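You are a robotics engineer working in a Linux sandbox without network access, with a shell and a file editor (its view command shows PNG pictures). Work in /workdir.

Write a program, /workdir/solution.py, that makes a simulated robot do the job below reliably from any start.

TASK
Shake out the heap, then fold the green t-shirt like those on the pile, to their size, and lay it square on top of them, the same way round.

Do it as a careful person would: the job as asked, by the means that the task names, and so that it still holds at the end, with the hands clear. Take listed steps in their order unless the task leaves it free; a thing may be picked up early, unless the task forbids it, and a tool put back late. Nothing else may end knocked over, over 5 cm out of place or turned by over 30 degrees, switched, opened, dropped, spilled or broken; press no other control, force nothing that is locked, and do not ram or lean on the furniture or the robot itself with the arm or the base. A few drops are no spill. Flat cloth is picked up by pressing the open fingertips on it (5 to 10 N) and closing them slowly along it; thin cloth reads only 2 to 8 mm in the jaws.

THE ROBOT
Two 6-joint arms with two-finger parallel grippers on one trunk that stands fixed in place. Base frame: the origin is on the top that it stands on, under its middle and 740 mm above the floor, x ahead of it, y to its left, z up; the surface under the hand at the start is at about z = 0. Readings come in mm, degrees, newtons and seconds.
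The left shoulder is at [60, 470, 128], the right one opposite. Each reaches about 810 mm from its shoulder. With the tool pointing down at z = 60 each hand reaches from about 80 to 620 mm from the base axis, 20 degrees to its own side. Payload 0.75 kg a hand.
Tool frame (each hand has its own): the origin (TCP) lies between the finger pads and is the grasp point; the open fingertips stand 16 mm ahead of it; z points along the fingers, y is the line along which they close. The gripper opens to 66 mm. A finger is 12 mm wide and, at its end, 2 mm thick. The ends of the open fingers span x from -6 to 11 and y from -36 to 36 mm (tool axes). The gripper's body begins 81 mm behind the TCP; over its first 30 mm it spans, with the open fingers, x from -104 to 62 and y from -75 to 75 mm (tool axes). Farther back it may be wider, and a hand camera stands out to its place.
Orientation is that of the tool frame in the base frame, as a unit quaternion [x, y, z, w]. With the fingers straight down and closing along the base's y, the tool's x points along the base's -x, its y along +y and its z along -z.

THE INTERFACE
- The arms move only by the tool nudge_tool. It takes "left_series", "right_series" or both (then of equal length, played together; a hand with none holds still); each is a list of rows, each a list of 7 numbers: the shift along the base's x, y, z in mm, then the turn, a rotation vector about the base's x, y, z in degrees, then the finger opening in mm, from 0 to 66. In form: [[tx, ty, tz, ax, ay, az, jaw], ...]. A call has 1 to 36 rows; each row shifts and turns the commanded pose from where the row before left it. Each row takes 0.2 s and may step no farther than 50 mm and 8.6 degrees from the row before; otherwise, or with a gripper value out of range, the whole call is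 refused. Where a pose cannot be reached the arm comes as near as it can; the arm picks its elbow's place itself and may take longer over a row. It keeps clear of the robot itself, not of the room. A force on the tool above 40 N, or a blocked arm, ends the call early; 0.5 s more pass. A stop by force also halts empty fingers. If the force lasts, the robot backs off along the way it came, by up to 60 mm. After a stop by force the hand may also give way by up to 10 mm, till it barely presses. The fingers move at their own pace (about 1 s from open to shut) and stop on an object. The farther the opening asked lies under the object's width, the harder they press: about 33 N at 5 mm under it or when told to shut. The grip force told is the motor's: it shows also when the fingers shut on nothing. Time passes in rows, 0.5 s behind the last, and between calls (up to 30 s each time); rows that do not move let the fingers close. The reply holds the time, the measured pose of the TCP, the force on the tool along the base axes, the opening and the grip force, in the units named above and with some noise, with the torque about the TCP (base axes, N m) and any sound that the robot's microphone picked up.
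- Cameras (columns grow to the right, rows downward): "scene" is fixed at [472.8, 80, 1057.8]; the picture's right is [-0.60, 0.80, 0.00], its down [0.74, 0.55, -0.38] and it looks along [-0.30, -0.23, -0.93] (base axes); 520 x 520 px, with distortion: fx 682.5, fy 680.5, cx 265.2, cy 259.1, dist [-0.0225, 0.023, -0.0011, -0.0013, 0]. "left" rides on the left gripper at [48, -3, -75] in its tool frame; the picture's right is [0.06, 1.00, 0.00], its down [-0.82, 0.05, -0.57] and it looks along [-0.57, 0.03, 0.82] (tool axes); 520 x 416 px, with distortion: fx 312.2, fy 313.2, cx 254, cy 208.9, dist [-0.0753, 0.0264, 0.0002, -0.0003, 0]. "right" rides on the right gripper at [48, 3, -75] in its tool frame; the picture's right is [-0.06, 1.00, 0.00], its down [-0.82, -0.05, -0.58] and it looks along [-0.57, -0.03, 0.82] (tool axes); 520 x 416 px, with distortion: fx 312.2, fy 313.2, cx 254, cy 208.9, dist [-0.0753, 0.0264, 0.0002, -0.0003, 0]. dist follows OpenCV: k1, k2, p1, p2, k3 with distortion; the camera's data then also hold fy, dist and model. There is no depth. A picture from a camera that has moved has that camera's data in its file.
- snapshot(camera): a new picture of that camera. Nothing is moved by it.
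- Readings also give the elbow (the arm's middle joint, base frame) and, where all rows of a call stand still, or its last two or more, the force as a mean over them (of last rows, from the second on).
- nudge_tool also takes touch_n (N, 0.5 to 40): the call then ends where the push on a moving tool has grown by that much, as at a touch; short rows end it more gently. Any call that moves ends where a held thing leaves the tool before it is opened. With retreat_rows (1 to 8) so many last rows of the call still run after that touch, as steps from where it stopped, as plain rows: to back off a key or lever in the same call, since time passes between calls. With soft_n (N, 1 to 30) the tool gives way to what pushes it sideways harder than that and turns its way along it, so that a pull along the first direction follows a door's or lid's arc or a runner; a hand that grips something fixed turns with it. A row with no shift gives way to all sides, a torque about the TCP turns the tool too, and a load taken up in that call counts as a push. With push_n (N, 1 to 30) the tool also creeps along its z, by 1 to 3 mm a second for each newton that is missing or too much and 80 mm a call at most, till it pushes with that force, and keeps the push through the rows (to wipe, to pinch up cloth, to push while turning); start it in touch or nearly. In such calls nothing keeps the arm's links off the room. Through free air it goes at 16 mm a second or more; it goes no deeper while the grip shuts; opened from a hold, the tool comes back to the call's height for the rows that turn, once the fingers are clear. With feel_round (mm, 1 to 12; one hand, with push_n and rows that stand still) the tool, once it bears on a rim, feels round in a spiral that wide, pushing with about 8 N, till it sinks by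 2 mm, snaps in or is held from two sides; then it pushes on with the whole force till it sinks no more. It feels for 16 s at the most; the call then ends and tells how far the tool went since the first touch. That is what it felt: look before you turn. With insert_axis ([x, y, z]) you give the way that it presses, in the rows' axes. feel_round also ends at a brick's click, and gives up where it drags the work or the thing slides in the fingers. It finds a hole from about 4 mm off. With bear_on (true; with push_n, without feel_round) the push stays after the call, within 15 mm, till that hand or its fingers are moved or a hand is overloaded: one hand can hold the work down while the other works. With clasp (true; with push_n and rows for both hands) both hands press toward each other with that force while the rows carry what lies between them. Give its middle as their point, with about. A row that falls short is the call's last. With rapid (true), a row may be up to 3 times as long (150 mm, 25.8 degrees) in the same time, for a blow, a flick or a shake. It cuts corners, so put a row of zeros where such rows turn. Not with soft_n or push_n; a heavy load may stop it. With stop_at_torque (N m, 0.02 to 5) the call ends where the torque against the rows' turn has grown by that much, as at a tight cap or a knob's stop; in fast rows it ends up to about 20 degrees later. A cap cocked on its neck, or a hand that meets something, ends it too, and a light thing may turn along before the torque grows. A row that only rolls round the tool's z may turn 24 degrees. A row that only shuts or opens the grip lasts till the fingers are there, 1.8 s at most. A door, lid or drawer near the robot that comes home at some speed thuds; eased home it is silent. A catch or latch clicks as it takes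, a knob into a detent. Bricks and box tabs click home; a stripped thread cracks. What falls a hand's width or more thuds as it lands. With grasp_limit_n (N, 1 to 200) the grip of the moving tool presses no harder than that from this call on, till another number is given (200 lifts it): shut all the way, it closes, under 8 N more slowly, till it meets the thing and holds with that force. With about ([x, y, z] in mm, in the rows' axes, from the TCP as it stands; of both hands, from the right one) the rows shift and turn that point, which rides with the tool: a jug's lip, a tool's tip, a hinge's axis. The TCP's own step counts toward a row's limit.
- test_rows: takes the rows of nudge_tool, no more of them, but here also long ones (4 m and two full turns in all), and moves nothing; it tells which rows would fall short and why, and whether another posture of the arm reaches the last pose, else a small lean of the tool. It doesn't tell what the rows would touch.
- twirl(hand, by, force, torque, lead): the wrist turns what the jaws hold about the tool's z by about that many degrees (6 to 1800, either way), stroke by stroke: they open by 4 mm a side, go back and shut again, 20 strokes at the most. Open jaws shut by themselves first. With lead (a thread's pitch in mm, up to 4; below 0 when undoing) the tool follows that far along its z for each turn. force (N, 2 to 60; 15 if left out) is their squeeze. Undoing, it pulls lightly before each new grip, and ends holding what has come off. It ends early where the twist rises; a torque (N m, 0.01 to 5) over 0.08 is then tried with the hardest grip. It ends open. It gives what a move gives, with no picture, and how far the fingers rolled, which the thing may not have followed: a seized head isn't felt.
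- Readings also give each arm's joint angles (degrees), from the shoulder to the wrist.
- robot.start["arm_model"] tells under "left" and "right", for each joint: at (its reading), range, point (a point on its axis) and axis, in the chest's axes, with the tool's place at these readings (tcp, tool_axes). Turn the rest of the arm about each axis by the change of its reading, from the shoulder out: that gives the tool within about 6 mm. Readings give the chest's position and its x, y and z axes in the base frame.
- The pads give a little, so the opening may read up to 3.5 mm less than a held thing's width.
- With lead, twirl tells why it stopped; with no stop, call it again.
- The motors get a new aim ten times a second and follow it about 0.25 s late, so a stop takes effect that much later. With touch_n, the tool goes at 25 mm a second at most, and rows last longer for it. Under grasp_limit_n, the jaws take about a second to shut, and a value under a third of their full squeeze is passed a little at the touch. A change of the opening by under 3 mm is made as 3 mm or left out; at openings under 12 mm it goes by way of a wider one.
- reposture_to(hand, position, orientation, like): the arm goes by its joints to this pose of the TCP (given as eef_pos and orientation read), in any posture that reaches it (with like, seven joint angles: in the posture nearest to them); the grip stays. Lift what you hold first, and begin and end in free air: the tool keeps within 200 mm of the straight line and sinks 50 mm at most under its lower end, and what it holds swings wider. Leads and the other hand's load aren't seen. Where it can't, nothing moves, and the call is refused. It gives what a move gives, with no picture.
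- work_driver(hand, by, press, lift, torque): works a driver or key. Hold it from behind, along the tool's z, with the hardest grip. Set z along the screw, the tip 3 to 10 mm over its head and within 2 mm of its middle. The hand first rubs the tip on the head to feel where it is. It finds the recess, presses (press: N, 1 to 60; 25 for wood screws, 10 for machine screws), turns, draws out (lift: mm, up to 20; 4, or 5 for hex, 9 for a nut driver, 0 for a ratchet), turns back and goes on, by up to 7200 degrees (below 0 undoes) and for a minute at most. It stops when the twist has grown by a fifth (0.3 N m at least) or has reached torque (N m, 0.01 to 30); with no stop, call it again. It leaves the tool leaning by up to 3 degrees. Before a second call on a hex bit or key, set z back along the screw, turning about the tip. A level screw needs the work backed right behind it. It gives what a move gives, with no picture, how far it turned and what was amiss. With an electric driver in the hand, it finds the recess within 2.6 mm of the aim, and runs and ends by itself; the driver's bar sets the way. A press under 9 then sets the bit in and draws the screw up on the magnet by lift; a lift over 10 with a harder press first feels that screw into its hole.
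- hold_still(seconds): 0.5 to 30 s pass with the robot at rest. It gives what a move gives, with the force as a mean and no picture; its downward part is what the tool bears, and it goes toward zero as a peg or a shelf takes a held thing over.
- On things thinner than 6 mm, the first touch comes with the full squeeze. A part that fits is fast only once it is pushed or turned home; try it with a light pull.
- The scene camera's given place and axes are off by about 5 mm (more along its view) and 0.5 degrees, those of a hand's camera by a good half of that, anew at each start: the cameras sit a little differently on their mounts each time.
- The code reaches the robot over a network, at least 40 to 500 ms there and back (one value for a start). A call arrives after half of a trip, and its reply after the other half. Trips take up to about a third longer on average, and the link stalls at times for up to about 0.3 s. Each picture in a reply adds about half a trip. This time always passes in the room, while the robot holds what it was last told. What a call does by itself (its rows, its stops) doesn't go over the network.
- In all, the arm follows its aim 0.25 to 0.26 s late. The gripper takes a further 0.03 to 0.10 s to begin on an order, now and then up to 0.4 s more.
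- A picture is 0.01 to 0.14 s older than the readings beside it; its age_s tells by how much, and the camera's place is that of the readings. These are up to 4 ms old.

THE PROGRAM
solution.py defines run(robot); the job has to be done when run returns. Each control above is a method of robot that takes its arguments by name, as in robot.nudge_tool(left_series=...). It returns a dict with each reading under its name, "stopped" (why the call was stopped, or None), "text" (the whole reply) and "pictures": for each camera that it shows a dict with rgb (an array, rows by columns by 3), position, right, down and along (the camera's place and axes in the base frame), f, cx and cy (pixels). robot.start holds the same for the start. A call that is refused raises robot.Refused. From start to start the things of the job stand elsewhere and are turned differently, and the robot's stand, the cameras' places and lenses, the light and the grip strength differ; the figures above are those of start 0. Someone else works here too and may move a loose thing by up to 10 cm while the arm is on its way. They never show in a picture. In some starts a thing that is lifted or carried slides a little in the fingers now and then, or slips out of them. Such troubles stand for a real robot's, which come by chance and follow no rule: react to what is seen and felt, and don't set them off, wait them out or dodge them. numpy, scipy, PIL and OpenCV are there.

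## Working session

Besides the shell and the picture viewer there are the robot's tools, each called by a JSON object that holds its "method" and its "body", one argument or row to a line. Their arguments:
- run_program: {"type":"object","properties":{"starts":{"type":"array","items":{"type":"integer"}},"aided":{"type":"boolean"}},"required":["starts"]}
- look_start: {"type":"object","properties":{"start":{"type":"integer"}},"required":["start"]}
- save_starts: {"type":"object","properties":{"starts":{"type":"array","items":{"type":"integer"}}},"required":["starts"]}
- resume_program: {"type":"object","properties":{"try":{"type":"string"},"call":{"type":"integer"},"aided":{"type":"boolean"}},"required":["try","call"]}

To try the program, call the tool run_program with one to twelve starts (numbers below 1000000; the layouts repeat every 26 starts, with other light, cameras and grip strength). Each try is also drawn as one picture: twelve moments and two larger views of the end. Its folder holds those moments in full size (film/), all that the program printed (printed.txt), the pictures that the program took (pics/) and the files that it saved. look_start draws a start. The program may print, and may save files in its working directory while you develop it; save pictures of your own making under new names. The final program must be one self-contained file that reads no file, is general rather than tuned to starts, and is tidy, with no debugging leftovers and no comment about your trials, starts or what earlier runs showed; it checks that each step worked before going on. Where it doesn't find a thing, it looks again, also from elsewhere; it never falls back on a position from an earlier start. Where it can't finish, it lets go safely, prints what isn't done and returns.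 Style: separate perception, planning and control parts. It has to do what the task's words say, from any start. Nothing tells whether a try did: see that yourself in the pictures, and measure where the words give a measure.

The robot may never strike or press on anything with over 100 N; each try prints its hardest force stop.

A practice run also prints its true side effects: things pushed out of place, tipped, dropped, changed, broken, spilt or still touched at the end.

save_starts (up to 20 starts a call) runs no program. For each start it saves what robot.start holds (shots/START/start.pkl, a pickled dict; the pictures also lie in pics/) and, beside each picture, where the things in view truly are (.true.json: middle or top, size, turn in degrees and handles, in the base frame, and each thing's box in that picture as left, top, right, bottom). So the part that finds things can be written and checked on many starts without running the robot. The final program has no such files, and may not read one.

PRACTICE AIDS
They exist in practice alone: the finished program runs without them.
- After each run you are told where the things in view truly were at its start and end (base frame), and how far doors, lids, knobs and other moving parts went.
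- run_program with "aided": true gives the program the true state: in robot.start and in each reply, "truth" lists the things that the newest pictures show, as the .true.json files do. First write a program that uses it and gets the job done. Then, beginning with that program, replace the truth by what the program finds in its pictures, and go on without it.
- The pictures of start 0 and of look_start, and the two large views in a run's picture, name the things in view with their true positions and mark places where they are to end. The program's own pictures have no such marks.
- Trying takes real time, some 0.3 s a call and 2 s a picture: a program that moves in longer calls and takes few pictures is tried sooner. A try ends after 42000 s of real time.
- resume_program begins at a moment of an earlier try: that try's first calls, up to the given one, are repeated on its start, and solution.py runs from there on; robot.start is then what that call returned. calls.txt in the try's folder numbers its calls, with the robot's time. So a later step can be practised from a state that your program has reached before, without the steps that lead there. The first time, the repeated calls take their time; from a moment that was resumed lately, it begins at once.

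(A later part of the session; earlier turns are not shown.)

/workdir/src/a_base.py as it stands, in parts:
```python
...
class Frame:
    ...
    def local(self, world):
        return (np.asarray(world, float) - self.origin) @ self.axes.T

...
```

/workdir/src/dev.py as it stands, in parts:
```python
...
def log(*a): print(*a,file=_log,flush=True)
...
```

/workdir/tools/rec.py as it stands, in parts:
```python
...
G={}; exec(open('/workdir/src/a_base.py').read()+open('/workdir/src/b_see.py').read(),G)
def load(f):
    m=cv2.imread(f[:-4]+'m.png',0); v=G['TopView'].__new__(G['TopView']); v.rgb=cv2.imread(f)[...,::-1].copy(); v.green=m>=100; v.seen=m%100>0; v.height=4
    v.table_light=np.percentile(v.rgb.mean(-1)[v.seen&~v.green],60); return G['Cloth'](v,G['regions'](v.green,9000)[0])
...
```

```bash
cd /workdir; cat src/c_plan.py
```

```text
# ----------------------------------------------------------------------------- planning: the arms
# A pose is six numbers: the place of the fingertips, then yaw (the heading of the ridge that the
# fingers pinch up), roll (about that ridge) and tilt (about the line along which they close).

TIP = 16.0  # the fingertips, ahead of the TCP
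UPPER_ARM, UPPER_ARM_BEND, FOREARM, HAND_LENGTH, FULL_REACH = 305.9, 11.25, 300.0, 216.0, 795.0
# Balls that enclose a hand: their places in tool axes, from the fingertips, and their radii.
HAND_BALLS = np.array([[0, 22, -21, 12], [0, -22, -21, 12], [0, 28, -61, 20], [0, -28, -61, 20],
                       [0, 55, -113, 24], [0, -55, -113, 24], [0, 0, -130, 46], [0, 0, -176, 42],
                       [0, 0, -216, 46], [-60, 0, -131, 26], [-92, 0, -136, 32], [44, 0, -104, 20]], float)
BALL_RADII = np.r_[HAND_BALLS[:, 3], 48, 45, 42, 40, 40, 40]  # with those along the forearm
ARM_FOOT = (118, 84), (58, 165)  # cylinders under a shoulder: radius and height
ROOM_BACK, ROOM_FRONT, ROOM_SIDE = -190, 555, 548  # the space over the table that the arms keep to
PILE_MARGIN, HAND_GAP = 16, 14
APPROACH, HOVER = 130, 45  # heights on the way down to a pinch
ATTITUDES = np.stack(np.meshgrid(np.arange(0, 360, 15.0), np.arange(-60, 61, 12.0), np.arange(-66, 67, 11.0),
                                 indexing="ij"), -1)
STEP_PRICES = 1.2, 0.3, 0.8  # of a step in yaw, roll and tilt
FORBIDDEN = 1e4


def euler(order, *angles):
    return Rotation.from_euler(order, np.stack(angles, -1), degrees=True).as_matrix()


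def axes_of(poses):
    yaw, roll, tilt = np.reshape(poses, (-1, 6))[:, 3:].T
    return euler("ZXY", yaw, roll, 180 - tilt)


def poses_of(tips, axes):
    yaw, roll, pitch = Rotation.from_matrix(axes).as_euler("ZXY", degrees=True).T
    return np.c_[tips, yaw, roll, wrap(180 - pitch)]


def shifted(poses, shift):
    return poses + np.r_[shift, np.zeros(6 - len(shift))]


def blend(start, goal, share):
    return start + share * np.r_[goal[:3] - start[:3], wrap(goal[3:] - start[3:])]


def gaps(balls, others):
    """The free space between two arms."""
    squares = (balls ** 2).sum(-1)[..., None] + (others ** 2).sum(-1)[..., None, :]
    distance = np.sqrt(abs(squares - 2 * balls @ np.swapaxes(others, -1, -2)))
    return (distance - BALL_RADII[:, None] - BALL_RADII).min((-1, -2))


def tightness(slack):
    """The cost of having only this much room."""
    return np.where(slack < 0, FORBIDDEN - 100 * slack, 3 * np.exp(-np.maximum(slack, 0) / 8))


class Arm:
    """The joints and the bulk of one arm, with its elbow up."""

    def __init__(self, shoulder):
        self.shoulder = np.asarray(shoulder, float)

    def solve(self, poses):
        """The joint angles for poses, balls that enclose the arm, and how far the joints are from their ends."""
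        tips, axes = np.reshape(poses, (-1, 6))[:, :3], axes_of(poses)
        wrist = tips - HAND_LENGTH * axes[:, :, 2] - self.shoulder
        out, reach, swing = norm(wrist[:, :2]), norm(wrist), heading(wrist.T)

        def corner(link, other):
            return np.degrees(np.arccos(np.clip((link ** 2 + reach ** 2 - other ** 2) / (2 * link * reach), -1, 1)))

        slope = heading((wrist[:, 2], out))
        upper, lower = slope - corner(UPPER_ARM, FOREARM), slope + corner(FOREARM, UPPER_ARM)
        hand = np.swapaxes(euler("ZY", swing, lower), 1, 2) @ axes
        lift, elbow_angle = upper - UPPER_ARM_BEND, lower - upper + UPPER_ARM_BEND
        twist, spin = heading(hand[:, :, 2].T), heading((-hand[:, 2, 0], hand[:, 2, 1]))
        bend = np.degrees(np.arccos(np.clip(hand[:, 2, 2], -1, 1)))
        elbow = UPPER_ARM * euler("ZY", swing, upper)[:, :, 2]
        share = np.linspace(0, 0.85, 6)[:, None]
        balls = np.concatenate([tips[:, None] + HAND_BALLS[:, :3] @ np.swapaxes(axes, 1, 2),
                                self.shoulder + elbow[:, None] * (1 - share) + wrist[:, None] * share], 1)
        slack = np.min([596 - reach, (out - 80) / 3, 3 * (68 - lift), 3 * (172 - elbow_angle), 3 * (bend - 22),
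                        3 * (122 - bend), 150 - abs(twist), 162 - abs(spin)], axis=0)
        return np.c_[swing, lift, elbow_angle, twist, bend, spin], balls, slack

    def poses(self, joints):
        swing, lift, elbow_angle, twist, bend, spin = np.reshape(joints, (-1, 6)).T
        forearm = euler("ZY", swing, lift + elbow_angle)
        axes = forearm @ euler("ZYZ", twist, bend, spin)
        wrist = UPPER_ARM * euler("ZY", swing, lift + UPPER_ARM_BEND)[:, :, 2] + FOREARM * forearm[:, :, 2]
        return poses_of(self.shoulder + wrist + HAND_LENGTH * axes[:, :, 2], axes)


@dataclass
class Hold:
    """A pinch and the way that the fingertips are to go with it."""

    track: np.ndarray       # from the pinch to where the cloth is let go
    ridge: float            # the best heading for the pinched ridge
    inward: np.ndarray      # where to try again if the fingers shut on nothing
    jaw: float = 30.0
    turn: object = 0.0      # of the cloth about the vertical, at each point of the track
    lean: object = 0.0      # the level part of the direction that the fingers should point in
    splay: object = 0.0     # how far the ridge's far end is tipped up, at each point of the track
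    stiffness: float = 1.0  # how much it harms to twist the cloth against the fingers
    sways: tuple = ()       # (index, shift): the hand must be able to move so from that point of the track
    price: float = 0.0      # what speaks against this hold
    thinnest: float = 0.0   # a narrower grip has missed some of the layers
    sweep: object = 0.0     # how the opened fingers go on, to brush the released edge down
    peek: object = 0.0      # how far beside the pinch the hand hovers, to see an edge of the cloth


@dataclass
class Way:
    """How one hand goes along a hold."""

    cost: float
    pinch: int              # the attitude that it pinches in
    poses: np.ndarray
    balls: np.ndarray       # that enclose the arm in each pose


def cheapest_attitudes(costs):
    """The cheapest way through the grid of attitudes, one step at most from each stage to the next.

    Returns what the way from each first attitude costs, and the best of these ways.
    """
    totals, shape = [costs[-1]], ATTITUDES.shape[:3]
    for cost in costs[-2::-1]:
        total = totals[-1].reshape(shape)
        for axis, price in enumerate(STEP_PRICES):
            index = np.arange(shape[axis])
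            before, after = (total.take(index + k, axis, mode="clip" if axis else "wrap") for k in (-1, 1))
            total = np.minimum(total, np.minimum(before, after) + price)
        totals.append(total.ravel() + cost)
    steps = np.array(list(itertools.product((-1, 0, 1), repeat=3)))
    way = [np.argmin(totals[-1])]
    for total in totals[-2::-1]:
        near = np.ravel_multi_index((np.unravel_index(way[-1], shape) + steps).T, shape, mode=("wrap", "clip", "clip"))
        way.append(near[np.argmin(total[near] + abs(steps) @ STEP_PRICES)])
    return totals[-1], way


class Options:
    """All attitudes that one hand could have along a hold, and what they cost.

    The stages are the approach, the hover, the points of the track, the sweep and the retreat.
    """

    def __init__(self, planner, hand, hold):
        count = len(hold.track)
        home = planner.arms[hand].shoulder[:2]
        first, last = hold.track[0], hold.track[-1] + hold.sweep
        points = np.vstack([first + at(25 * unit(home - first[:2]), APPROACH), first + hold.peek + (0, 0, HOVER),
                            hold.track, last, last + at(15 * unit(home - last[:2]), 70)])
        stage = np.r_[0, 0, np.arange(count), count - 1, count - 1]
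        self.poses = np.concatenate(np.broadcast_arrays(points[:, None], ATTITUDES.reshape(-1, 3)), -1)
        yaw, roll, tilt = ATTITUDES.reshape(-1, 3).T
        self.poses[..., 3] += hold.ridge + np.broadcast_to(hold.turn, count)[stage, None]
        self.poses[..., 5] += np.cos(np.radians(yaw)) * np.broadcast_to(hold.splay, count)[stage, None]
        size = self.poses.shape[:2]
        slack, balls = planner.slack(hand, self.poses)
        self.balls = balls.reshape(*size, -1, 3)
        self.spin = planner.arms[hand].solve(self.poses)[0][:, 5].reshape(size)
        pointing = axes_of(self.poses)[:, :2, 2].reshape(*size, 2)
        lean = np.broadcast_to(hold.lean, (count, 2))[stage, None]
        self.costs = tightness(slack).reshape(size) + 30 / count * norm(pointing - lean) ** 2
        self.costs[2:-2][hold.track[:, 2] == first[2]] += FORBIDDEN * (roll != 0)
        self.costs[2] += (self.costs[1] + FORBIDDEN * (abs(tilt) > 45) + (tilt / 22) ** 2
                          + 14 * (hold.stiffness * np.sin(np.radians(yaw))) ** 2 + hold.price)
        for index, shift in hold.sways:
            self.costs[2 + index] += tightness(planner.slack(hand, shifted(self.poses[2 + index], shift))[0])
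        self.firmness = max(hold.stiffness - 1, 0) * stage[:, None] / stage.sum()

    def pinches(self):
        """The most promising attitudes at the pinch, and what the ways from them cost at least."""
        totals = cheapest_attitudes(self.costs[2:])[0]
        best = np.argsort(totals)[:80]
        return best, totals[best]

    def choose(self, pinch, other=None):
        """The best way from this attitude at the pinch that keeps clear of the other arm's way."""
        yaw, _, tilt = (ATTITUDES.reshape(-1, 3) - ATTITUDES.reshape(-1, 3)[pinch]).T
        costs = self.costs + self.firmness * ((wrap(yaw) / 15) ** 2 + (tilt / 20) ** 2)
        costs[2] += FORBIDDEN * (np.arange(len(yaw)) != pinch)
        for cost, balls, other_balls in zip(costs, self.balls, other.balls if other else ()):
            free = cost < FORBIDDEN
            cost[free] += tightness(gaps(balls[free], other_balls) - HAND_GAP)
        for _ in range(6):
            totals, way = cheapest_attitudes(np.delete(costs, 1, 0))
            chosen = np.arange(len(costs)), np.insert(way, 1, way[1])
            spin = self.spin[chosen]
            wraps = np.flatnonzero(abs(np.diff(spin)) > 180)
            if not len(wraps):
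                break
            costs += FORBIDDEN * (abs(self.spin) > abs(spin[wraps[0]:wraps[0] + 2]).min() - 4)
        return Way(totals.min() + FORBIDDEN * len(wraps), pinch, self.poses[chosen], self.balls[chosen])


class Planner:
    """Finds poses and ways that the arms can take without touching each other or the room."""

    def __init__(self, start):
        self.arms = {h: Arm(np.add(start["arm_model"][h]["point"][1], start["chest position"])) for h in HANDS}
        self.pile = None
        self.mounts = {}
        for hand in HANDS:
            axes = Rotation.from_quat(start[hand + "_orientation"]).as_matrix()
            camera = Camera(start["pictures"][hand], True)
            self.mounts[hand] = (camera.position - start[hand + "_eef_pos"]) @ axes - (0, 0, TIP), camera.axes @ axes

    def slack(self, hand, poses):
        """How much room each pose leaves, and the balls that enclose the arm there."""
        _, balls, slack = self.arms[hand].solve(poses)
        plan, low = balls[..., :2], balls[..., 2] - BALL_RADII
        front = ROOM_FRONT

        def beyond(beside, top):
            return np.hypot(np.maximum(beside, 0), np.maximum(balls[..., 2] - top, 0))

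        limits = [ROOM_SIDE - abs(plan[..., 1]), plan[..., 0] - ROOM_BACK, norm(plan) - np.where(low < 70, 56, 42)]
        limits += [beyond(norm(plan - self.arms[hand].shoulder[:2]) - radius, top) for radius, top in ARM_FOOT]
        if self.pile is not None:
            outside = np.maximum(abs(self.pile.local(plan)) - self.pile.size / 2 - PILE_MARGIN, 0)
            limits.append(beyond(norm(outside), PILE_TOP))
            front = max(front, self.pile.corners()[:, 0].max() + 130)
        limits.append(front - plan[..., 0])
        return np.min([slack, low[:, 4:].min(1), (np.min(limits, axis=0) - BALL_RADII).min(1)], axis=0), balls

    def rest(self, hand):
        return np.array([330, 440 * SIDE[hand], 220, -6 * SIDE[hand], 0, 0], float)

    def carry(self, holds):
        """The cost of some holds and each hand's poses for them."""
        if any(norm(hold.track - self.arms[hand].shoulder).max() > FULL_REACH for hand, hold in holds.items()):
            return np.inf, {}
        options = {hand: Options(self, hand, hold) for hand, hold in holds.items()}

        pinches, costs = zip(*(option.pinches() for option in options.values()))
        crowding = np.zeros(len(pinches[0]))
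        if len(holds) == 2:
            one, other = (option.balls[2, choice] for option, choice in zip(options.values(), pinches))
            crowding = 2 * tightness(gaps(one[:, None], other) - HAND_GAP)

        @cache
        def alone(hand, pinch):
            return options[hand].choose(pinch)

        def total(ways):
            return sum(way.cost for way in ways.values())

        def give_way(ways, first, second):
            ways = dict(ways)
            for hand, other in ((first, second), (second, first), (first, second)):
                ways[hand] = options[hand].choose(ways[hand].pinch, ways[other])
            return ways

        pairings = []
        promising = np.argsort(sum(np.ix_(*costs)) + crowding, axis=None)[:100]
        for index in zip(*np.unravel_index(promising, crowding.shape)):
            ways = {hand: alone(hand, choice[i]) for hand, choice, i in zip(holds, pinches, index)}
            pairings.append((total(ways) + crowding[index], ways))
        pairings.sort(key=lambda pairing: pairing[0])
        found = [pairings[0][1]]
        crowded = len(holds) == 2 and gaps(*(way.balls for way in found[0].values())).min() < 30
        if crowded and total(found[0]) < FORBIDDEN:
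            found = []
            for (least, ways), order in itertools.product(pairings[:4], (HANDS, HANDS[::-1])):
                if all(total(other) > least + 10 for other in found):
                    found.append(give_way(ways, *order))
        best = min(found, key=total)
        return total(best), {hand: way.poses for hand, way in best.items()}

    def swings(self, hand, start, goal):
        """Some free ways, by the joints, from one pose to another: their detour, poses and balls."""
        arm, share = self.arms[hand], np.linspace(0, 1, 31)[:, None]
        first, last = arm.solve([start, goal])[0]
        floor = np.minimum(np.minimum(start[2] + 250 * share, goal[2] + 250 * (1 - share)) - 6, APPROACH - 6).T
        need = min(0, *self.slack(hand, [start, goal])[0]) - 2
        found = []
        for scales in (np.linspace(0, 1, 60), np.linspace(0.5, 2.5, 600)):
            detours = np.random.default_rng(0).normal(0, np.outer(scales, (12, 10, 14, 14, 18, 14)))
            poses = arm.poses(first + (last - first) * share + np.sin(np.pi * share) * detours[:, None])
            slack, balls = self.slack(hand, poses)
            poses, slack, balls = (a.reshape(len(scales), len(share), *a.shape[1:]) for a in (poses, slack, balls))
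            free = (slack.min(1) > need) & (poses[..., 2] > floor).all(1)
            found += [(norm(detours[i]), poses[i], balls[i]) for i in np.flatnonzero(free)]
            if found:
                break
        found.sort(key=lambda way: way[0])
        return found[:3] + found[3::max(1, len(found) // 7)]

    def route(self, starts, goals):
        """Poses that bring the empty hands to their goals together, or None."""
        ways = [self.swings(h, starts[h], goals[h]) if h in goals else [(0, None, self.slack(h, starts[h])[1])]
                for h in HANDS]
        best, lowest = None, FORBIDDEN
        for left, right in itertools.product(*ways):
            gap = gaps(left[2], right[2])
            cost = 0.05 * (left[0] + right[0]) + tightness(gap.min() - min(10, gap[0] - 2, gap[-1] - 2))
            if cost < lowest:
                best, lowest = {h: way[1] for h, way in zip(HANDS, (left, right)) if h in goals}, cost
        return best

    def routes(self, starts, goals):
        """Routes that bring the hands to their goals: together if they can, else one after the other."""
        if not goals:
            return []
        if together := self.route(starts, goals):
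            return [together]
        for first, second in itertools.permutations(goals, 2):
            between = starts | {first: goals[first]}
            in_turn = [self.route(starts, {first: goals[first]}), self.route(between, {second: goals[second]})]
            if all(in_turn):
                return in_turn
        raise Setback("there is no free way for the hands")

    def hover(self, hand, point):
        """The cost and the pose from which the hand's camera sees this point from close above, past the fingertips."""
        attitudes = ATTITUDES.reshape(-1, 3)
        axes = axes_of(np.c_[0 * attitudes, attitudes])
        poses = np.c_[point + (0, 0, 20) - 35 * axes[:, :, 2], attitudes]
        sight = poses[:, :3] + axes @ self.mounts[hand][0] - point
        slant = norm(sight[:, :2]) / np.maximum(sight[:, 2], 1)
        spin = self.arms[hand].solve(poses)[0][:, 5]
        cost = (tightness(self.slack(hand, poses)[0]) + norm(poses[:, 4:]) / 10 + abs(spin) / 60
                + 5 * slant + FORBIDDEN * (slant > 0.9))
        return cost.min(), poses[np.argmin(cost)]

    def viewpoint(self, hand, points):
        """The cost and the pose from which the hand's camera sees most of these points from above."""
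        place, camera_axes = self.mounts[hand]
        attitudes = ATTITUDES.reshape(-1, 3)
        axes = axes_of(np.c_[0 * attitudes, attitudes])
        middle = points.mean(0)
        homeward = Frame(middle[:2], heading(self.arms[hand].shoulder - middle))
        found = []
        for height, aside in itertools.product((280, 340, 400), ((0, 0), (80, 0), (-80, 0), (0, 80), (0, -80))):
            eye = at(homeward.world(aside), middle[2] + height)
            poses = np.c_[eye - axes @ place, attitudes]
            local = (points - eye) @ axes @ camera_axes.T
            u, v = np.moveaxis(local[..., :2] / np.maximum(local[..., 2:], 1), -1, 0)
            lost = behind_fingers(1.15 * u, v + 0.05) | (abs(u) > 0.74) | (abs(v) > 0.6)
            cost = tightness(self.slack(hand, poses)[0]) + 80 * lost.mean(1) + norm(aside) / 20 + height / 200
            found.append((cost.min(), poses[np.argmin(cost)]))
        return min(found, key=lambda view: view[0])
```

```bash
cd /workdir; ls runs/036_start168299 | head -40; ls runs/036_start168299/pics | head -20; head -30 runs/036_start168299/calls.txt; cat runs/036_start168299/printed.txt; cat tools/err.py tools/bias.py
```

```text
calls.txt
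film
film.png
log.txt
look_017.png
look_017g.png
look_017m.png
look_040.png
look_040g.png
look_040m.png
look_055.png
look_055g.png
look_055m.png
look_072.png
look_072g.png
look_072m.png
look_090.png
look_090g.png
look_090m.png
look_116.png
look_116g.png
look_116m.png
look_184.png
look_184g.png
look_184m.png
look_198.png
look_198g.png
look_198m.png
look_212.png
look_212g.png
look_212m.png
look_229.png
look_229g.png
look_229m.png
look_249.png
look_249g.png
look_249m.png
look_267.png
look_267g.png
look_267m.png
000_left.json
000_left.png
000_right.json
000_right.png
000_scene.json
000_scene.png
002_scene.json
002_scene.png
005_right.json
005_right.png
007_right.json
007_right.png
010_right.json
010_right.png
012_left.json
012_left.png
015_left.json
015_left.png
017_scene.json
017_scene.png
1 1.4 s nudge_tool
2 1.5 s snapshot
3 8.1 s nudge_tool
4 8.2 s snapshot
5 10.3 s nudge_tool
6 10.4 s snapshot
7 14.3 s nudge_tool
8 14.4 s snapshot
9 18.9 s nudge_tool
10 19.0 s snapshot
11 21.1 s nudge_tool
12 21.2 s snapshot
13 25.7 s nudge_tool
14 25.7 s snapshot
15 26.0 s snapshot
16 29.6 s nudge_tool
17 29.7 s snapshot
18 40.8 s nudge_tool
19 42.0 s nudge_tool
20 42.0 s snapshot
21 42.2 s snapshot
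22 43.6 s nudge_tool
23 44.6 s nudge_tool
24 45.6 s nudge_tool
25 46.6 s nudge_tool
26 52.2 s nudge_tool
27 55.4 s nudge_tool
28 56.9 s nudge_tool
29 58.5 s nudge_tool
30 60.7 s nudge_tool
Starting over: the shirt does not lie neatly on the pile
Starting over: a side did not fold straight
"""err.py run: what each steered stride left the hands short (along, span, level) """
import sys,glob,re,ast,numpy as np
for d in sorted(glob.glob(f'/workdir/runs/{sys.argv[1]}_start*')):
    t=open(d+'/log.txt').read()
    if 'STEP stack' not in t or 'STEP check' not in t: continue
    t=t[t.index('STEP stack'):]; t=t[:t.index('STEP check')]
    R=[[(np.array(ast.literal_eval(p)),np.array(ast.literal_eval(c))[:3]) for p,c in sorted([(p,c) for h,p,c in sorted(re.findall(r'\| ([lr]) (\[.*?\]) c(\[.*?\])',l))],key=lambda x:0)] for l in t.split('\n') if l.startswith('carry')]
    o=[]
    for a,b in zip(R,R[1:]):
        E=[b[k][0]-(b[k][1]-np.clip(a[k][1]-a[k][0],-30,30)) for k in(0,1)]; u=(b[0][0]-b[1][0])[:2]; u=u/np.linalg.norm(u); D=E[0]-E[1]
        o.append('%d,%d,%d'%(D[:2]@(u[1],-u[0]),D[:2]@u,D[2]))
    print(d.split('start')[1].rjust(5),'B' if int(d.split('start')[1])%26 in(1,7,8,15,19,21) else 'A',' '.join(o))
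import sys,glob,re,ast,numpy as np
np.set_printoptions(suppress=True,linewidth=200)
for run in sys.argv[1:]:
  for B in (0,1):
    A=[]
    for d in sorted(glob.glob(f'/workdir/runs/{run}_start*/log.txt')):
        s=int(d.split('start')[1].split('/')[0]); t=open(d).read()
        m=re.search(r'seen over (\[.*?\]) (\[.*?\]) fill \S+ star (\[.*?\])',t)
        if (s%26 in(1,7,8,15,19,21))!=B or not m: continue
        a,b,c=map(ast.literal_eval,m.groups()); row=[a[0],b[0],a[1],b[1],*c]
        m=re.search(r'TOP #\d+ pile \((\[.*?\]), (-?[\d.]+)\)\n.*own (\[.*\]) neck (\[.*?\]) open ([\d.]+) top ([\d.]+) corners (\[.*\]) sides',t)
        if m:
            c=np.array(eval(m[1])); a=np.radians(float(m[2])); R=np.array([[np.cos(a),np.sin(a)],[-np.sin(a),np.cos(a)]]); K=(np.array(eval(m[7]))-c)@R.T; X=np.sort(K[:,0]); Y=np.sort(K[:,1])
            row+=[X[2:].mean()-114,-X[:2].mean()-114,Y[2:].mean()-94.5,-Y[:2].mean()-94.5]
        A.append(row)
    print(run,'AB'[B],len(A),'collar fold left right star2 | true4',np.median(A,0).round(0),np.std(A,0).round(0))
```

```bash
cd /workdir/tools; export OMP_NUM_THREADS=1; python bias.py 026 027 028 030 035 036; cat > _c.py <<'E'
import sys,glob,re,ast,numpy as np
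np.set_printoptions(suppress=True,linewidth=200)
A=[]
for run in ('026','027','028','030'):
    for d in sorted(glob.glob(f'/workdir/runs/{run}_start*/log.txt')):
        s=int(d.split('start')[1].split('/')[0]); t=open(d).read()
        for m in re.finditer(r'TOP #\d+ pile \((\[.*?\]), (-?[\d.]+)\)\n.*own (\[.*\]) neck (\[.*?\]) open ([\d.]+) top ([\d.]+) corners (\[.*\]) sides (\[.*\])\n\s*seen over (\[.*?\]) (\[.*?\]) fill \S+ star (\[.*?\])',t):
            c=np.array(eval(m[1])); a=np.radians(float(m[2])); R=np.array([[np.cos(a),np.sin(a)],[-np.sin(a),np.cos(a)]]); K=(np.array(eval(m[7]))-c)@R.T; X=np.sort(K[:,0]); Y=np.sort(K[:,1])
            tr=[X[2:].mean()-114,-X[:2].mean()-114,Y[2:].mean()-94.5,-Y[:2].mean()-94.5]
            e=K[1]-K[0]; ang=(np.degrees(np.arctan2(e[1],e[0]))+45)%90-45
            p,q=eval(m[9]),eval(m[10]); size=re.findall(r'PILE #\d+ \(\[.*?\], \S+ (\[.*?\])',t[:m.start()])[-1]
            nk=(np.array(eval(m[4]))[:2]-c)@R.T
            print(run,s,'AB'[s%26 in(1,7,8,15,19,21)],size,[p[0],q[0],p[1],q[1]],np.round(tr).astype(int),round(ang),sorted(eval(m[8]))[1:3],'neck',nk.round(0),m[11],m[6]); A.append([p[0],q[0],p[1],q[1]]+tr)
A=np.array(A); print(np.median(A[:,:4]-A[:,4:],0),np.std(A[:,:4]-A[:,4:],0))
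E
python _c.py; python - <<'E'
import json,glob
for s in (0,1,23,9,27):
    f=glob.glob(f'/workdir/shots/{s}/pics/*scene*.true.json')
    if f:
        j=json.load(open(f[0]))
        for t in (j if isinstance(j,list) else j.get('things',j)):
            if 'fold' in t['name'] or 'board' in t['name']: print(s,{k:v for k,v in t.items() if k!='box'})
E
```

```text
026 A 8 collar fold left right star2 | true4 [  1.   8.  12.  12.  29.  -0. -24.  -7.   1.  -5.] [ 7.  7.  7.  8.  7.  9.  8.  7. 11. 12.]
026 B 2 collar fold left right star2 | true4 [ -6.  36.  14.  31.  18.   6. -48.  15.  -4.   5.] [ 2.  2.  4.  7.  6. 15.  8.  4.  6.  2.]
027 A 0 collar fold left right star2 | true4 nan nan
027 B 0 collar fold left right star2 | true4 nan nan
028 A 3 collar fold left right star2 | true4 [ -8.  20.  12.   1.  34.  12. -32.   1.  -3. -11.] [8. 3. 6. 5. 4. 2. 6. 6. 5. 8.]
028 B 4 collar fold left right star2 | true4 [ -7.  20.  10.  20.  22.  -3. -39.   4.   0.  -3.] [ 4.  4.  4. 11.  8. 11.  8.  4.  7.  9.]
030 A 9 collar fold left right star2 | true4 [  8.  -3.  13.   6.  41.   0. -17. -18. -10.  -4.] [ 7.  3. 11.  8.  6. 10.  8.  6.  7.  4.]
030 B 2 collar fold left right star2 | true4 [ 12.   8.  10.  27.  43. -20. -16.  -5. -12.   4.] [ 4. 11.  1.  0.  8. 10.  3. 12.  5.  6.]
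035 A 8 collar fold left right star2 | true4 [ 5. -1. 22.  2. 34. 10.] [ 3.  3.  7.  6.  7. 13.]
035 B 4 collar fold left right star2 | true4 [-6. 16. 12. 14. 24.  5.] [ 2.  4.  6.  4.  5. 12.]
036 A 6 collar fold left right star2 | true4 [ 2.  8. 12. 14. 36.  6.] [ 3.  4.  6. 10.  7.  8.]
036 B 6 collar fold left right star2 | true4 [-4. 16. 20. 10. 27.  8.] [ 8.  9.  7.  8.  8. 14.]
026 10 A [217, 180] [4, -7, 20, -1] [-14 -23  11 -34] -2 [167, 183] neck [102.   4.] [29, 2] 91.0
026 10 A [217, 180] [4, -8, 15, 0] [-10 -36   5 -33] 1 [166, 170] neck [101.  -2.] [27, -5] 100.0
026 10 A [217, 180] [1, -8, 13, 1] [-13 -40   5 -26] -1 [168, 169] neck [98. -7.] [24, -12] 108.0
026 13 A [229, 185] [12, 13, 0, 13] [-15  -7 -25   4] -5 [185, 199] neck [112. -10.] [43, -16] 101.0
026 13 A [229, 185] [8, 3, 0, 10] [ -7 -21 -33   0] -3 [157, 198] neck [97. -2.] [47, -21] 99.0
026 14 A [222, 182] [7, -2, 14, 15] [-17 -12   4  -2] 0 [197, 203] neck [109.   9.] [45, 9] 88.0
026 14 A [222, 182] [-3, 1, 9, 12] [-24  -7 -10  -6] 2 [192, 197] neck [94. 13.] [16, 2] 102.0
026 15 B [220, 182] [-4, 34, 18, 24] [-40  11   2   8] 1 [194, 204] neck [89. 20.] [23, 21] 90.0
026 15 B [220, 182] [-6, 23, 12, 22] [-48  -1  -5  12] -4 [173, 197] neck [79.  7.] [31, 15] 99.0
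026 15 B [220, 182] [-1, 13, 9, 20] [-32  -8 -12  -7] 2 [184, 188] neck [85.  3.] [37, 12] 107.0
026 15 B [220, 182] [4, 7, 3, 16] [-29 -15 -16 -10] 5 [177, 179] neck [92. -1.] [42, 7] 117.0
026 21 B [218, 182] [-8, 38, 10, 38] [-57  18 -10   3] 10 [183, 193] neck [78. -9.] [12, -9] 93.0
026 21 B [218, 182] [-6, 22, 15, 32] [-46  -9 -15   3] 18 [174, 189] neck [80. -7.] [17, -7] 102.0
026 21 B [218, 182] [-7, 9, 11, 37] [-40 -34 -28   8] 26 [172, 185] neck [ 75. -12.] [16, -12] 122.0
026 22 A [220, 181] [0, 8, 9, 17] [-25  -5  -7   2] 4 [192, 199] neck [97.  5.] [34, 8] 92.0
026 22 A [220, 181] [-9, 2, 9, 18] [-24 -11 -13 -18] 10 [164, 189] neck [83. -5.] [23, 4] 100.0
026 22 A [220, 181] [-8, -3, 8, 16] [-40 -17 -16 -13] -4 [145, 181] neck [ 68. -11.] [11, 8] 109.0
026 22 A [220, 181] [-8, -3, 9, 13] [-42 -33 -14  -8] 5 [168, 177] neck [ 65. -12.] [6, 10] 122.0
026 23 A [221, 183] [-10, 8, 11, 0] [-27  -8   3 -11] -5 [186, 193] neck [ 85. -11.] [28, -7] 93.0
026 23 A [221, 183] [-7, 6, 9, -4] [-21 -13  -4 -14] -3 [173, 186] neck [ 92. -13.] [31, -19] 97.0
026 24 A [218, 179] [-8, 10, 15, 11] [-41   3  -1  -8] 2 [188, 195] neck [90. -9.] [23, -6] 95.0
026 6 A [222, 182] [0, 14, 4, 18] [-26  -5 -13   3] 9 [192, 195] neck [100.  -3.] [26, -3] 86.0
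026 9 A [220, 181] [2, 5, 20, -2] [-23 -10   5 -18] 5 [193, 196] neck [96. 20.] [29, 13] 92.0
026 9 A [220, 181] [7, 0, 12, -5] [-27 -13   0 -17] -6 [186, 189] neck [107.   6.] [31, 1] 91.0
026 9 A [220, 181] [9, -1, 12, -10] [-18 -22   1 -23] 3 [178, 179] neck [110.  14.] [41, -1] 104.0
026 9 A [220, 181] [29, -9, 12, -11] [-11 -33   2 -36] 1 [163, 163] neck [133. -14.] [62, -26] 114.0
028 13 A [222, 182] [-8, 18, 10, 4] [-42  -4  -8 -11] -3 [175, 184] neck [86. 11.] [25, 10] 101.0
028 2 A [223, 183] [-8, 20, 12, 1] [-32   1  -3  -6] -2 [193, 194] neck [88. -0.] [34, 12] 98.0
028 21 B [219, 182] [-6, 26, 8, 21] [-50   9   2 -12] -6 [181, 192] neck [74. 12.] [12, 2] 99.0
028 27 B [226, 190] [0, 23, 11, 19] [-28   0  -2   4] -7 [200, 202] neck [101. -23.] [29, -20] 94.0
028 28 A [227, 187] [8, 26, 24, -7] [-28  11   5 -25] 4 [188, 202] neck [102.  18.] [34, 15] 95.0
028 33 B [220, 183] [-11, 17, 17, 0] [-35   7  10 -10] -3 [198, 199] neck [85. 18.] [32, 10] 90.0
028 8 B [217, 180] [-8, 16, 5, 31] [-43   1  -8   9] -2 [188, 194] neck [ 84. -14.] [16, -8] 95.0
028 8 B [217, 180] [-8, 16, 5, 31] [-43   1  -8   9] -2 [188, 194] neck [ 84. -14.] [17, -8] 95.0
030 10212 A [220, 178] [8, 1, 33, -6] [-29 -13   1 -13] -2 [187, 194] neck [103.  22.] [29, 6] 96.0
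030 10212 A [220, 178] [8, 1, 33, -6] [-29 -13   1 -13] -2 [187, 194] neck [103.  22.] [29, 6] 96.0
030 10250 A [219, 181] [1, 4, 22, 5] [-24 -15   5  -6] 5 [188, 191] neck [102.  20.] [36, 20] 90.0
030 1171 B [222, 187] [16, 19, 9, 27] [-19   6 -17   9] -9 [201, 207] neck [114. -45.] [35, -29] 97.0
030 1171 B [222, 187] [16, 20, 9, 27] [-19   7 -17  10] -9 [202, 208] neck [114. -45.] [35, -28] 97.0
030 118 A [220, 178] [16, -2, 18, -2] [ -3 -21 -12  -3] 4 [184, 203] neck [120.  -5.] [43, 3] 92.0
030 3569 B [216, 180] [9, -3, 11, 27] [-13 -17  -7  -2] -10 [195, 195] neck [114. -11.] [51, -10] 95.0
030 3569 B [216, 180] [9, -3, 11, 27] [-13 -17  -7  -2] -10 [195, 195] neck [114. -11.] [51, -9] 95.0
030 583 A [220, 192] [-5, -5, -4, 4] [-19 -21 -18   3] -4 [179, 188] neck [ 93. -20.] [34, -8] 92.0
030 6369 A [217, 180] [7, -5, 2, 13] [-14 -26 -10  -4] -8 [185, 192] neck [108.  -0.] [43, -2] 95.0
030 6556 A [221, 182] [12, -3, -1, 12] [-17 -18 -12  -4] 1 [188, 192] neck [114.  -8.] [49, 0] 96.0
030 7722 A [219, 181] [-5, 3, 7, 8] [-26  -7  -7  -5] 0 [186, 195] neck [89. 20.] [31, 19] 92.0
030 7928 A [221, 182] [11, -4, 13, 23] [-13 -17  -4  -4] -3 [190, 191] neck [112. -12.] [41, 0] 91.0
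030 8940 A [219, 181] [13, -5, 14, 6] [ -6 -25 -11 -11] -4 [187, 197] neck [118. -11.] [45, -13] 97.0
[27.37158837 16.70828525 16.80127034 17.23508999] [8.73599359 6.76697498 7.52191481 8.88441498]
0 {'name': 'folded green t-shirt', 'centre': [375.0, 288.0, 39.0], 'size': [189.0, 229.0, 21.0], 'yaw': 100.0, 'tilt': 0, 'foot_top_z': [29.0, 50.0]}
0 {'name': 'folded green t-shirt', 'centre': [364.0, 276.0, 18.0], 'size': [189.0, 229.0, 21.0], 'yaw': 98.0, 'tilt': 0, 'foot_top_z': [6.0, 30.0]}
0 {'name': 'pile board', 'centre': [370.0, 282.0, 4.0], 'size': [220.0, 260.0, 8.0], 'yaw': 99.0, 'tilt': 0, 'foot_top_z': [0.0, 8.0]}
1 {'name': 'folded green t-shirt', 'centre': [80.0, -240.0, 39.0], 'size': [189.0, 229.0, 21.0], 'yaw': -100.0, 'tilt': 0, 'foot_top_z': [29.0, 50.0]}
1 {'name': 'folded green t-shirt', 'centre': [90.0, -241.0, 18.0], 'size': [189.0, 229.0, 21.0], 'yaw': -103.0, 'tilt': 0, 'foot_top_z': [6.0, 30.0]}
1 {'name': 'pile board', 'centre': [86.0, -236.0, 4.0], 'size': [220.0, 260.0, 8.0], 'yaw': -101.0, 'tilt': 0, 'foot_top_z': [0.0, 8.0]}
23 {'name': 'folded green t-shirt', 'centre': [278.0, 294.0, 39.0], 'size': [189.0, 229.0, 21.0], 'yaw': 81.0, 'tilt': 0, 'foot_top_z': [29.0, 50.0]}
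23 {'name': 'folded green t-shirt', 'centre': [268.0, 296.0, 18.0], 'size': [189.0, 229.0, 21.0], 'yaw': 78.0, 'tilt': 0, 'foot_top_z': [6.0, 30.0]}
23 {'name': 'pile board', 'centre': [272.0, 291.0, 4.0], 'size': [220.0, 260.0, 8.0], 'yaw': 80.0, 'tilt': 0, 'foot_top_z': [0.0, 8.0]}
9 {'name': 'folded green t-shirt', 'centre': [329.0, 292.0, 39.0], 'size': [189.0, 229.0, 21.0], 'yaw': 85.0, 'tilt': 0, 'foot_top_z': [29.0, 50.0]}
9 {'name': 'folded green t-shirt', 'centre': [318.0, 290.0, 18.0], 'size': [189.0, 229.0, 21.0], 'yaw': 82.0, 'tilt': 0, 'foot_top_z': [6.0, 30.0]}
9 {'name': 'pile board', 'centre': [323.0, 288.0, 4.0], 'size': [220.0, 260.0, 8.0], 'yaw': 83.0, 'tilt': 0, 'foot_top_z': [0.0, 8.0]}
27 {'name': 'folded green t-shirt', 'centre': [80.0, -240.0, 39.0], 'size': [189.0, 229.0, 21.0], 'yaw': -100.0, 'tilt': 0, 'foot_top_z': [29.0, 50.0]}
27 {'name': 'folded green t-shirt', 'centre': [90.0, -241.0, 18.0], 'size': [189.0, 229.0, 21.0], 'yaw': -103.0, 'tilt': 0, 'foot_top_z': [6.0, 30.0]}
27 {'name': 'pile board', 'centre': [86.0, -236.0, 4.0], 'size': [220.0, 260.0, 8.0], 'yaw': -101.0, 'tilt': 0, 'foot_top_z': [0.0, 8.0]}
numpy/_core/fromnumeric.py:3860: RuntimeWarning: Mean of empty slice.
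  return _methods._mean(a, axis=axis, dtype=dtype,
numpy/_core/_methods.py:144: RuntimeWarning: invalid value encountered in scalar divide
  ret = ret.dtype.type(ret / rcount)
numpy/_core/_methods.py:222: RuntimeWarning: Degrees of freedom <= 0 for slice
  ret = _var(a, axis=axis, dtype=dtype, out=out, ddof=ddof,
numpy/_core/_methods.py:180: RuntimeWarning: invalid value encountered in divide
  arrmean = um.true_divide(arrmean, div, out=arrmean,
numpy/_core/_methods.py:214: RuntimeWarning: invalid value encountered in scalar divide
  ret = ret.dtype.type(ret / rcount)
```

```bash
cd /workdir/tools; export OMP_NUM_THREADS=1; cat rec.py; cat > _c.py <<'E'
import sys,glob,re,ast,json,cv2,pickle,numpy as np
from rec import G
np.set_printoptions(suppress=True,linewidth=200)
A=[]
for d in sorted(glob.glob('/workdir/shots/*')):
    s=int(d.split('/')[-1]); st=pickle.load(open(d+'/start.pkl','rb')); j=json.load(open(glob.glob(d+'/pics/*scene*.true.json')[0])); j=j if isinstance(j,list) else j['things']
    T=[t for t in j if t['name'].startswith('folded')]
    if len(T)<2: continue
    top=max(T,key=lambda t:t['centre'][2]); low=min(T,key=lambda t:t['centre'][2]); F=G['Frame'](top['centre'][:2],top['yaw']+90)
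    c=G['Camera'](st['pictures']['scene'],False)
    for t in G['printed_things'](c,38):
        if G['norm'](t.centre-F.origin)<60 and len(t.hidden)<30:
            b=G['Box'](t.outline,F.angle); A.append([s%26,*b.size,*top['size'][:2],*F.local(low['centre'][:2]),low['yaw']-top['yaw']])
A=np.array(A); A=A[np.argsort(A[:,0])]; print(A.round(0)[::2]); print(A.mean(0).round(1),A.std(0).round(1))
print([t for t in j if t['name']=='green t-shirt'])
E
python _c.py
```

```text
"""rec.py runs: what the recognisers say of all saved looks"""
import sys,glob,re,cv2,numpy as np,collections,types
G={}; exec(open('/workdir/src/a_base.py').read()+open('/workdir/src/b_see.py').read(),G)
def load(f):
    m=cv2.imread(f[:-4]+'m.png',0); v=G['TopView'].__new__(G['TopView']); v.rgb=cv2.imread(f)[...,::-1].copy(); v.green=m>=100; v.seen=m%100>0; v.height=4
    v.table_light=np.percentile(v.rgb.mean(-1)[v.seen&~v.green],60); return G['Cloth'](v,G['regions'](v.green,9000)[0])
if __name__=='__main__':
    C=collections.defaultdict(list)
    for run in sys.argv[1:]:
        for d in glob.glob(f'/workdir/runs/{run}_start*'):
            last='start'
            for l in open(d+'/log.txt'):
                if l.startswith('STEP') and l.split()[1] not in('fold_second_side','stack','push_pile'): last=l.split()[1]
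                m=re.match(r'LOOK #(\d+) c',l); f=m and f'{d}/look_{int(m[1]):03d}.png'
                if m and last!='fold_first_side' and glob.glob(f[:-4]+'m.png'):
                    c=load(f); s=c.sleeve_tips(); C[last,'ends' if s and c.ends() else 'sleeves' if s else '-','tee' if c.tee() else '-','print' if G['area'](c.print)>600 else '-'].append(f"{run[1:]}/{d.split('start')[1]}/{m[1]}")
    for k in sorted(C): print(k,len(C[k]),*C[k][:7])
[[  1. 219. 181. 189. 229.  10.   1.  -3.]
 [  1. 222. 187. 189. 229.  10.   1.  -3.]
 [  1. 220. 186. 189. 229.  10.   1.  -3.]
 [  2. 225. 184. 189. 229.  10.   0.  -2.]
 [  2. 227. 182. 189. 229.  10.  -1.  -2.]
 [  3. 227. 186. 189. 229.  13.   9.  -2.]
 [  4. 228. 183. 189. 229.  11.   5.  -3.]
 [  4. 228. 186. 189. 229.  11.   5.  -3.]
 [  4. 226. 180. 189. 229.  11.   5.  -3.]
 [  5. 228. 188. 189. 229.  10.  -1.  -3.]
 [  6. 228. 181. 189. 229.  12.   7.  -3.]
 [  6. 226. 182. 189. 229.  12.   7.  -3.]
 [  7. 219. 182. 189. 229.  10.   1.  -2.]
 [  7. 218. 181. 189. 229.  10.   1.  -2.]
 [  9. 226. 183. 189. 229.  10.   3.  -3.]
 [  9. 229. 185. 189. 229.  11.   3.  -3.]
 [  9. 227. 187. 189. 229.  11.   3.  -3.]
 [ 10. 229. 183. 189. 229.  12.   5.  -3.]
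 [ 10. 231. 194. 189. 229.  12.   5.  -3.]
 [ 11. 230. 186. 189. 229.   8.   3.  -2.]
 [ 11. 230. 184. 189. 229.   8.   4.  -2.]
 [ 12. 227. 185. 189. 229.  10.  -3.  -3.]
 [ 12. 227. 192. 189. 229.  10.  -3.  -3.]
 [ 13. 228. 181. 189. 229.  13.  10.  -2.]
 [ 14. 229. 185. 189. 229.   9.   4.  -2.]
 [ 14. 228. 184. 189. 229.   9.   4.  -2.]
 [ 15. 221. 183. 189. 229.  10.  -1.  -3.]
 [ 16. 226. 182. 189. 229.  13.   8.  -3.]
 [ 17. 225. 182. 189. 229.  10.  -1.  -2.]
 [ 17. 227. 183. 189. 229.  10.  -1.  -2.]
 [ 18. 228. 185. 189. 229.  11.   6.  -3.]
 [ 18. 229. 183. 189. 229.  11.   6.  -3.]
 [ 19. 222. 182. 189. 229.  10.  -3.  -3.]
 [ 19. 219. 184. 189. 229.  10.  -3.  -3.]
 [ 19. 216. 180. 189. 229.  10.  -3.  -3.]
 [ 20. 228. 183. 189. 229.  14.   9.  -3.]
 [ 23. 229. 195. 189. 229.  10.  -0.  -3.]
 [ 23. 224. 187. 189. 229.  10.  -0.  -3.]
 [ 24. 226. 183. 189. 229.  10.   2.  -2.]
 [ 24. 221. 182. 189. 229.  10.   2.  -2.]
 [ 25. 227. 181. 189. 229.  13.   6.  -3.]]
[ 11.8 225.4 184.3 189.  229.   10.6   2.4  -2.7] [7.1 3.7 3.  0.  0.  1.1 3.6 0.5]
[{'name': 'green t-shirt', 'centre': [86.0, -184.0, 32.0], 'corners': [[187.0, -233.0, 4.0], [36.0, -67.0, 8.0], [-14.0, -142.0, 2.0], [158.0, -282.0, 3.0]], 'top_z': 111.0, 'own_corners': [[165.0, -178.0, 1.0], [92.0, -187.0, 1.0], [34.0, -86.0, 1.0], [142.0, -260.0, 1.0]], 'lies_open': 0.2, 'neck': [1.0, -163.0, 5.0], 'box': [274, 339, 379, 421]}]
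```

```bash
cd /workdir/tools; export OMP_NUM_THREADS=1; cat tops2.py; python tops2.py 6 1.0 036
```

```text
"""tops2.py N scale run [starts]: the pictures of the pile's top"""
import sys,glob,re,cv2
from geo import sheet
ims=[]
for d in ([f'/workdir/runs/{sys.argv[3]}_start{s}' for s in sys.argv[4:]] or sorted(glob.glob(f'/workdir/runs/{sys.argv[3]}_*'),key=lambda d:int(re.search(r'start(\d+)',d)[1]))):
    for f in sorted(glob.glob(d+'/top_*.png')):
        im=cv2.resize(cv2.imread(f),None,fx=float(sys.argv[2]),fy=float(sys.argv[2]),interpolation=cv2.INTER_AREA); cv2.putText(im,d.split('start')[1]+'/'+f[-5],(3,14),0,.5,(0,0,255),1); ims.append(im)
cv2.imwrite('/workdir/view/b.png',sheet(ims,int(sys.argv[1])))
```

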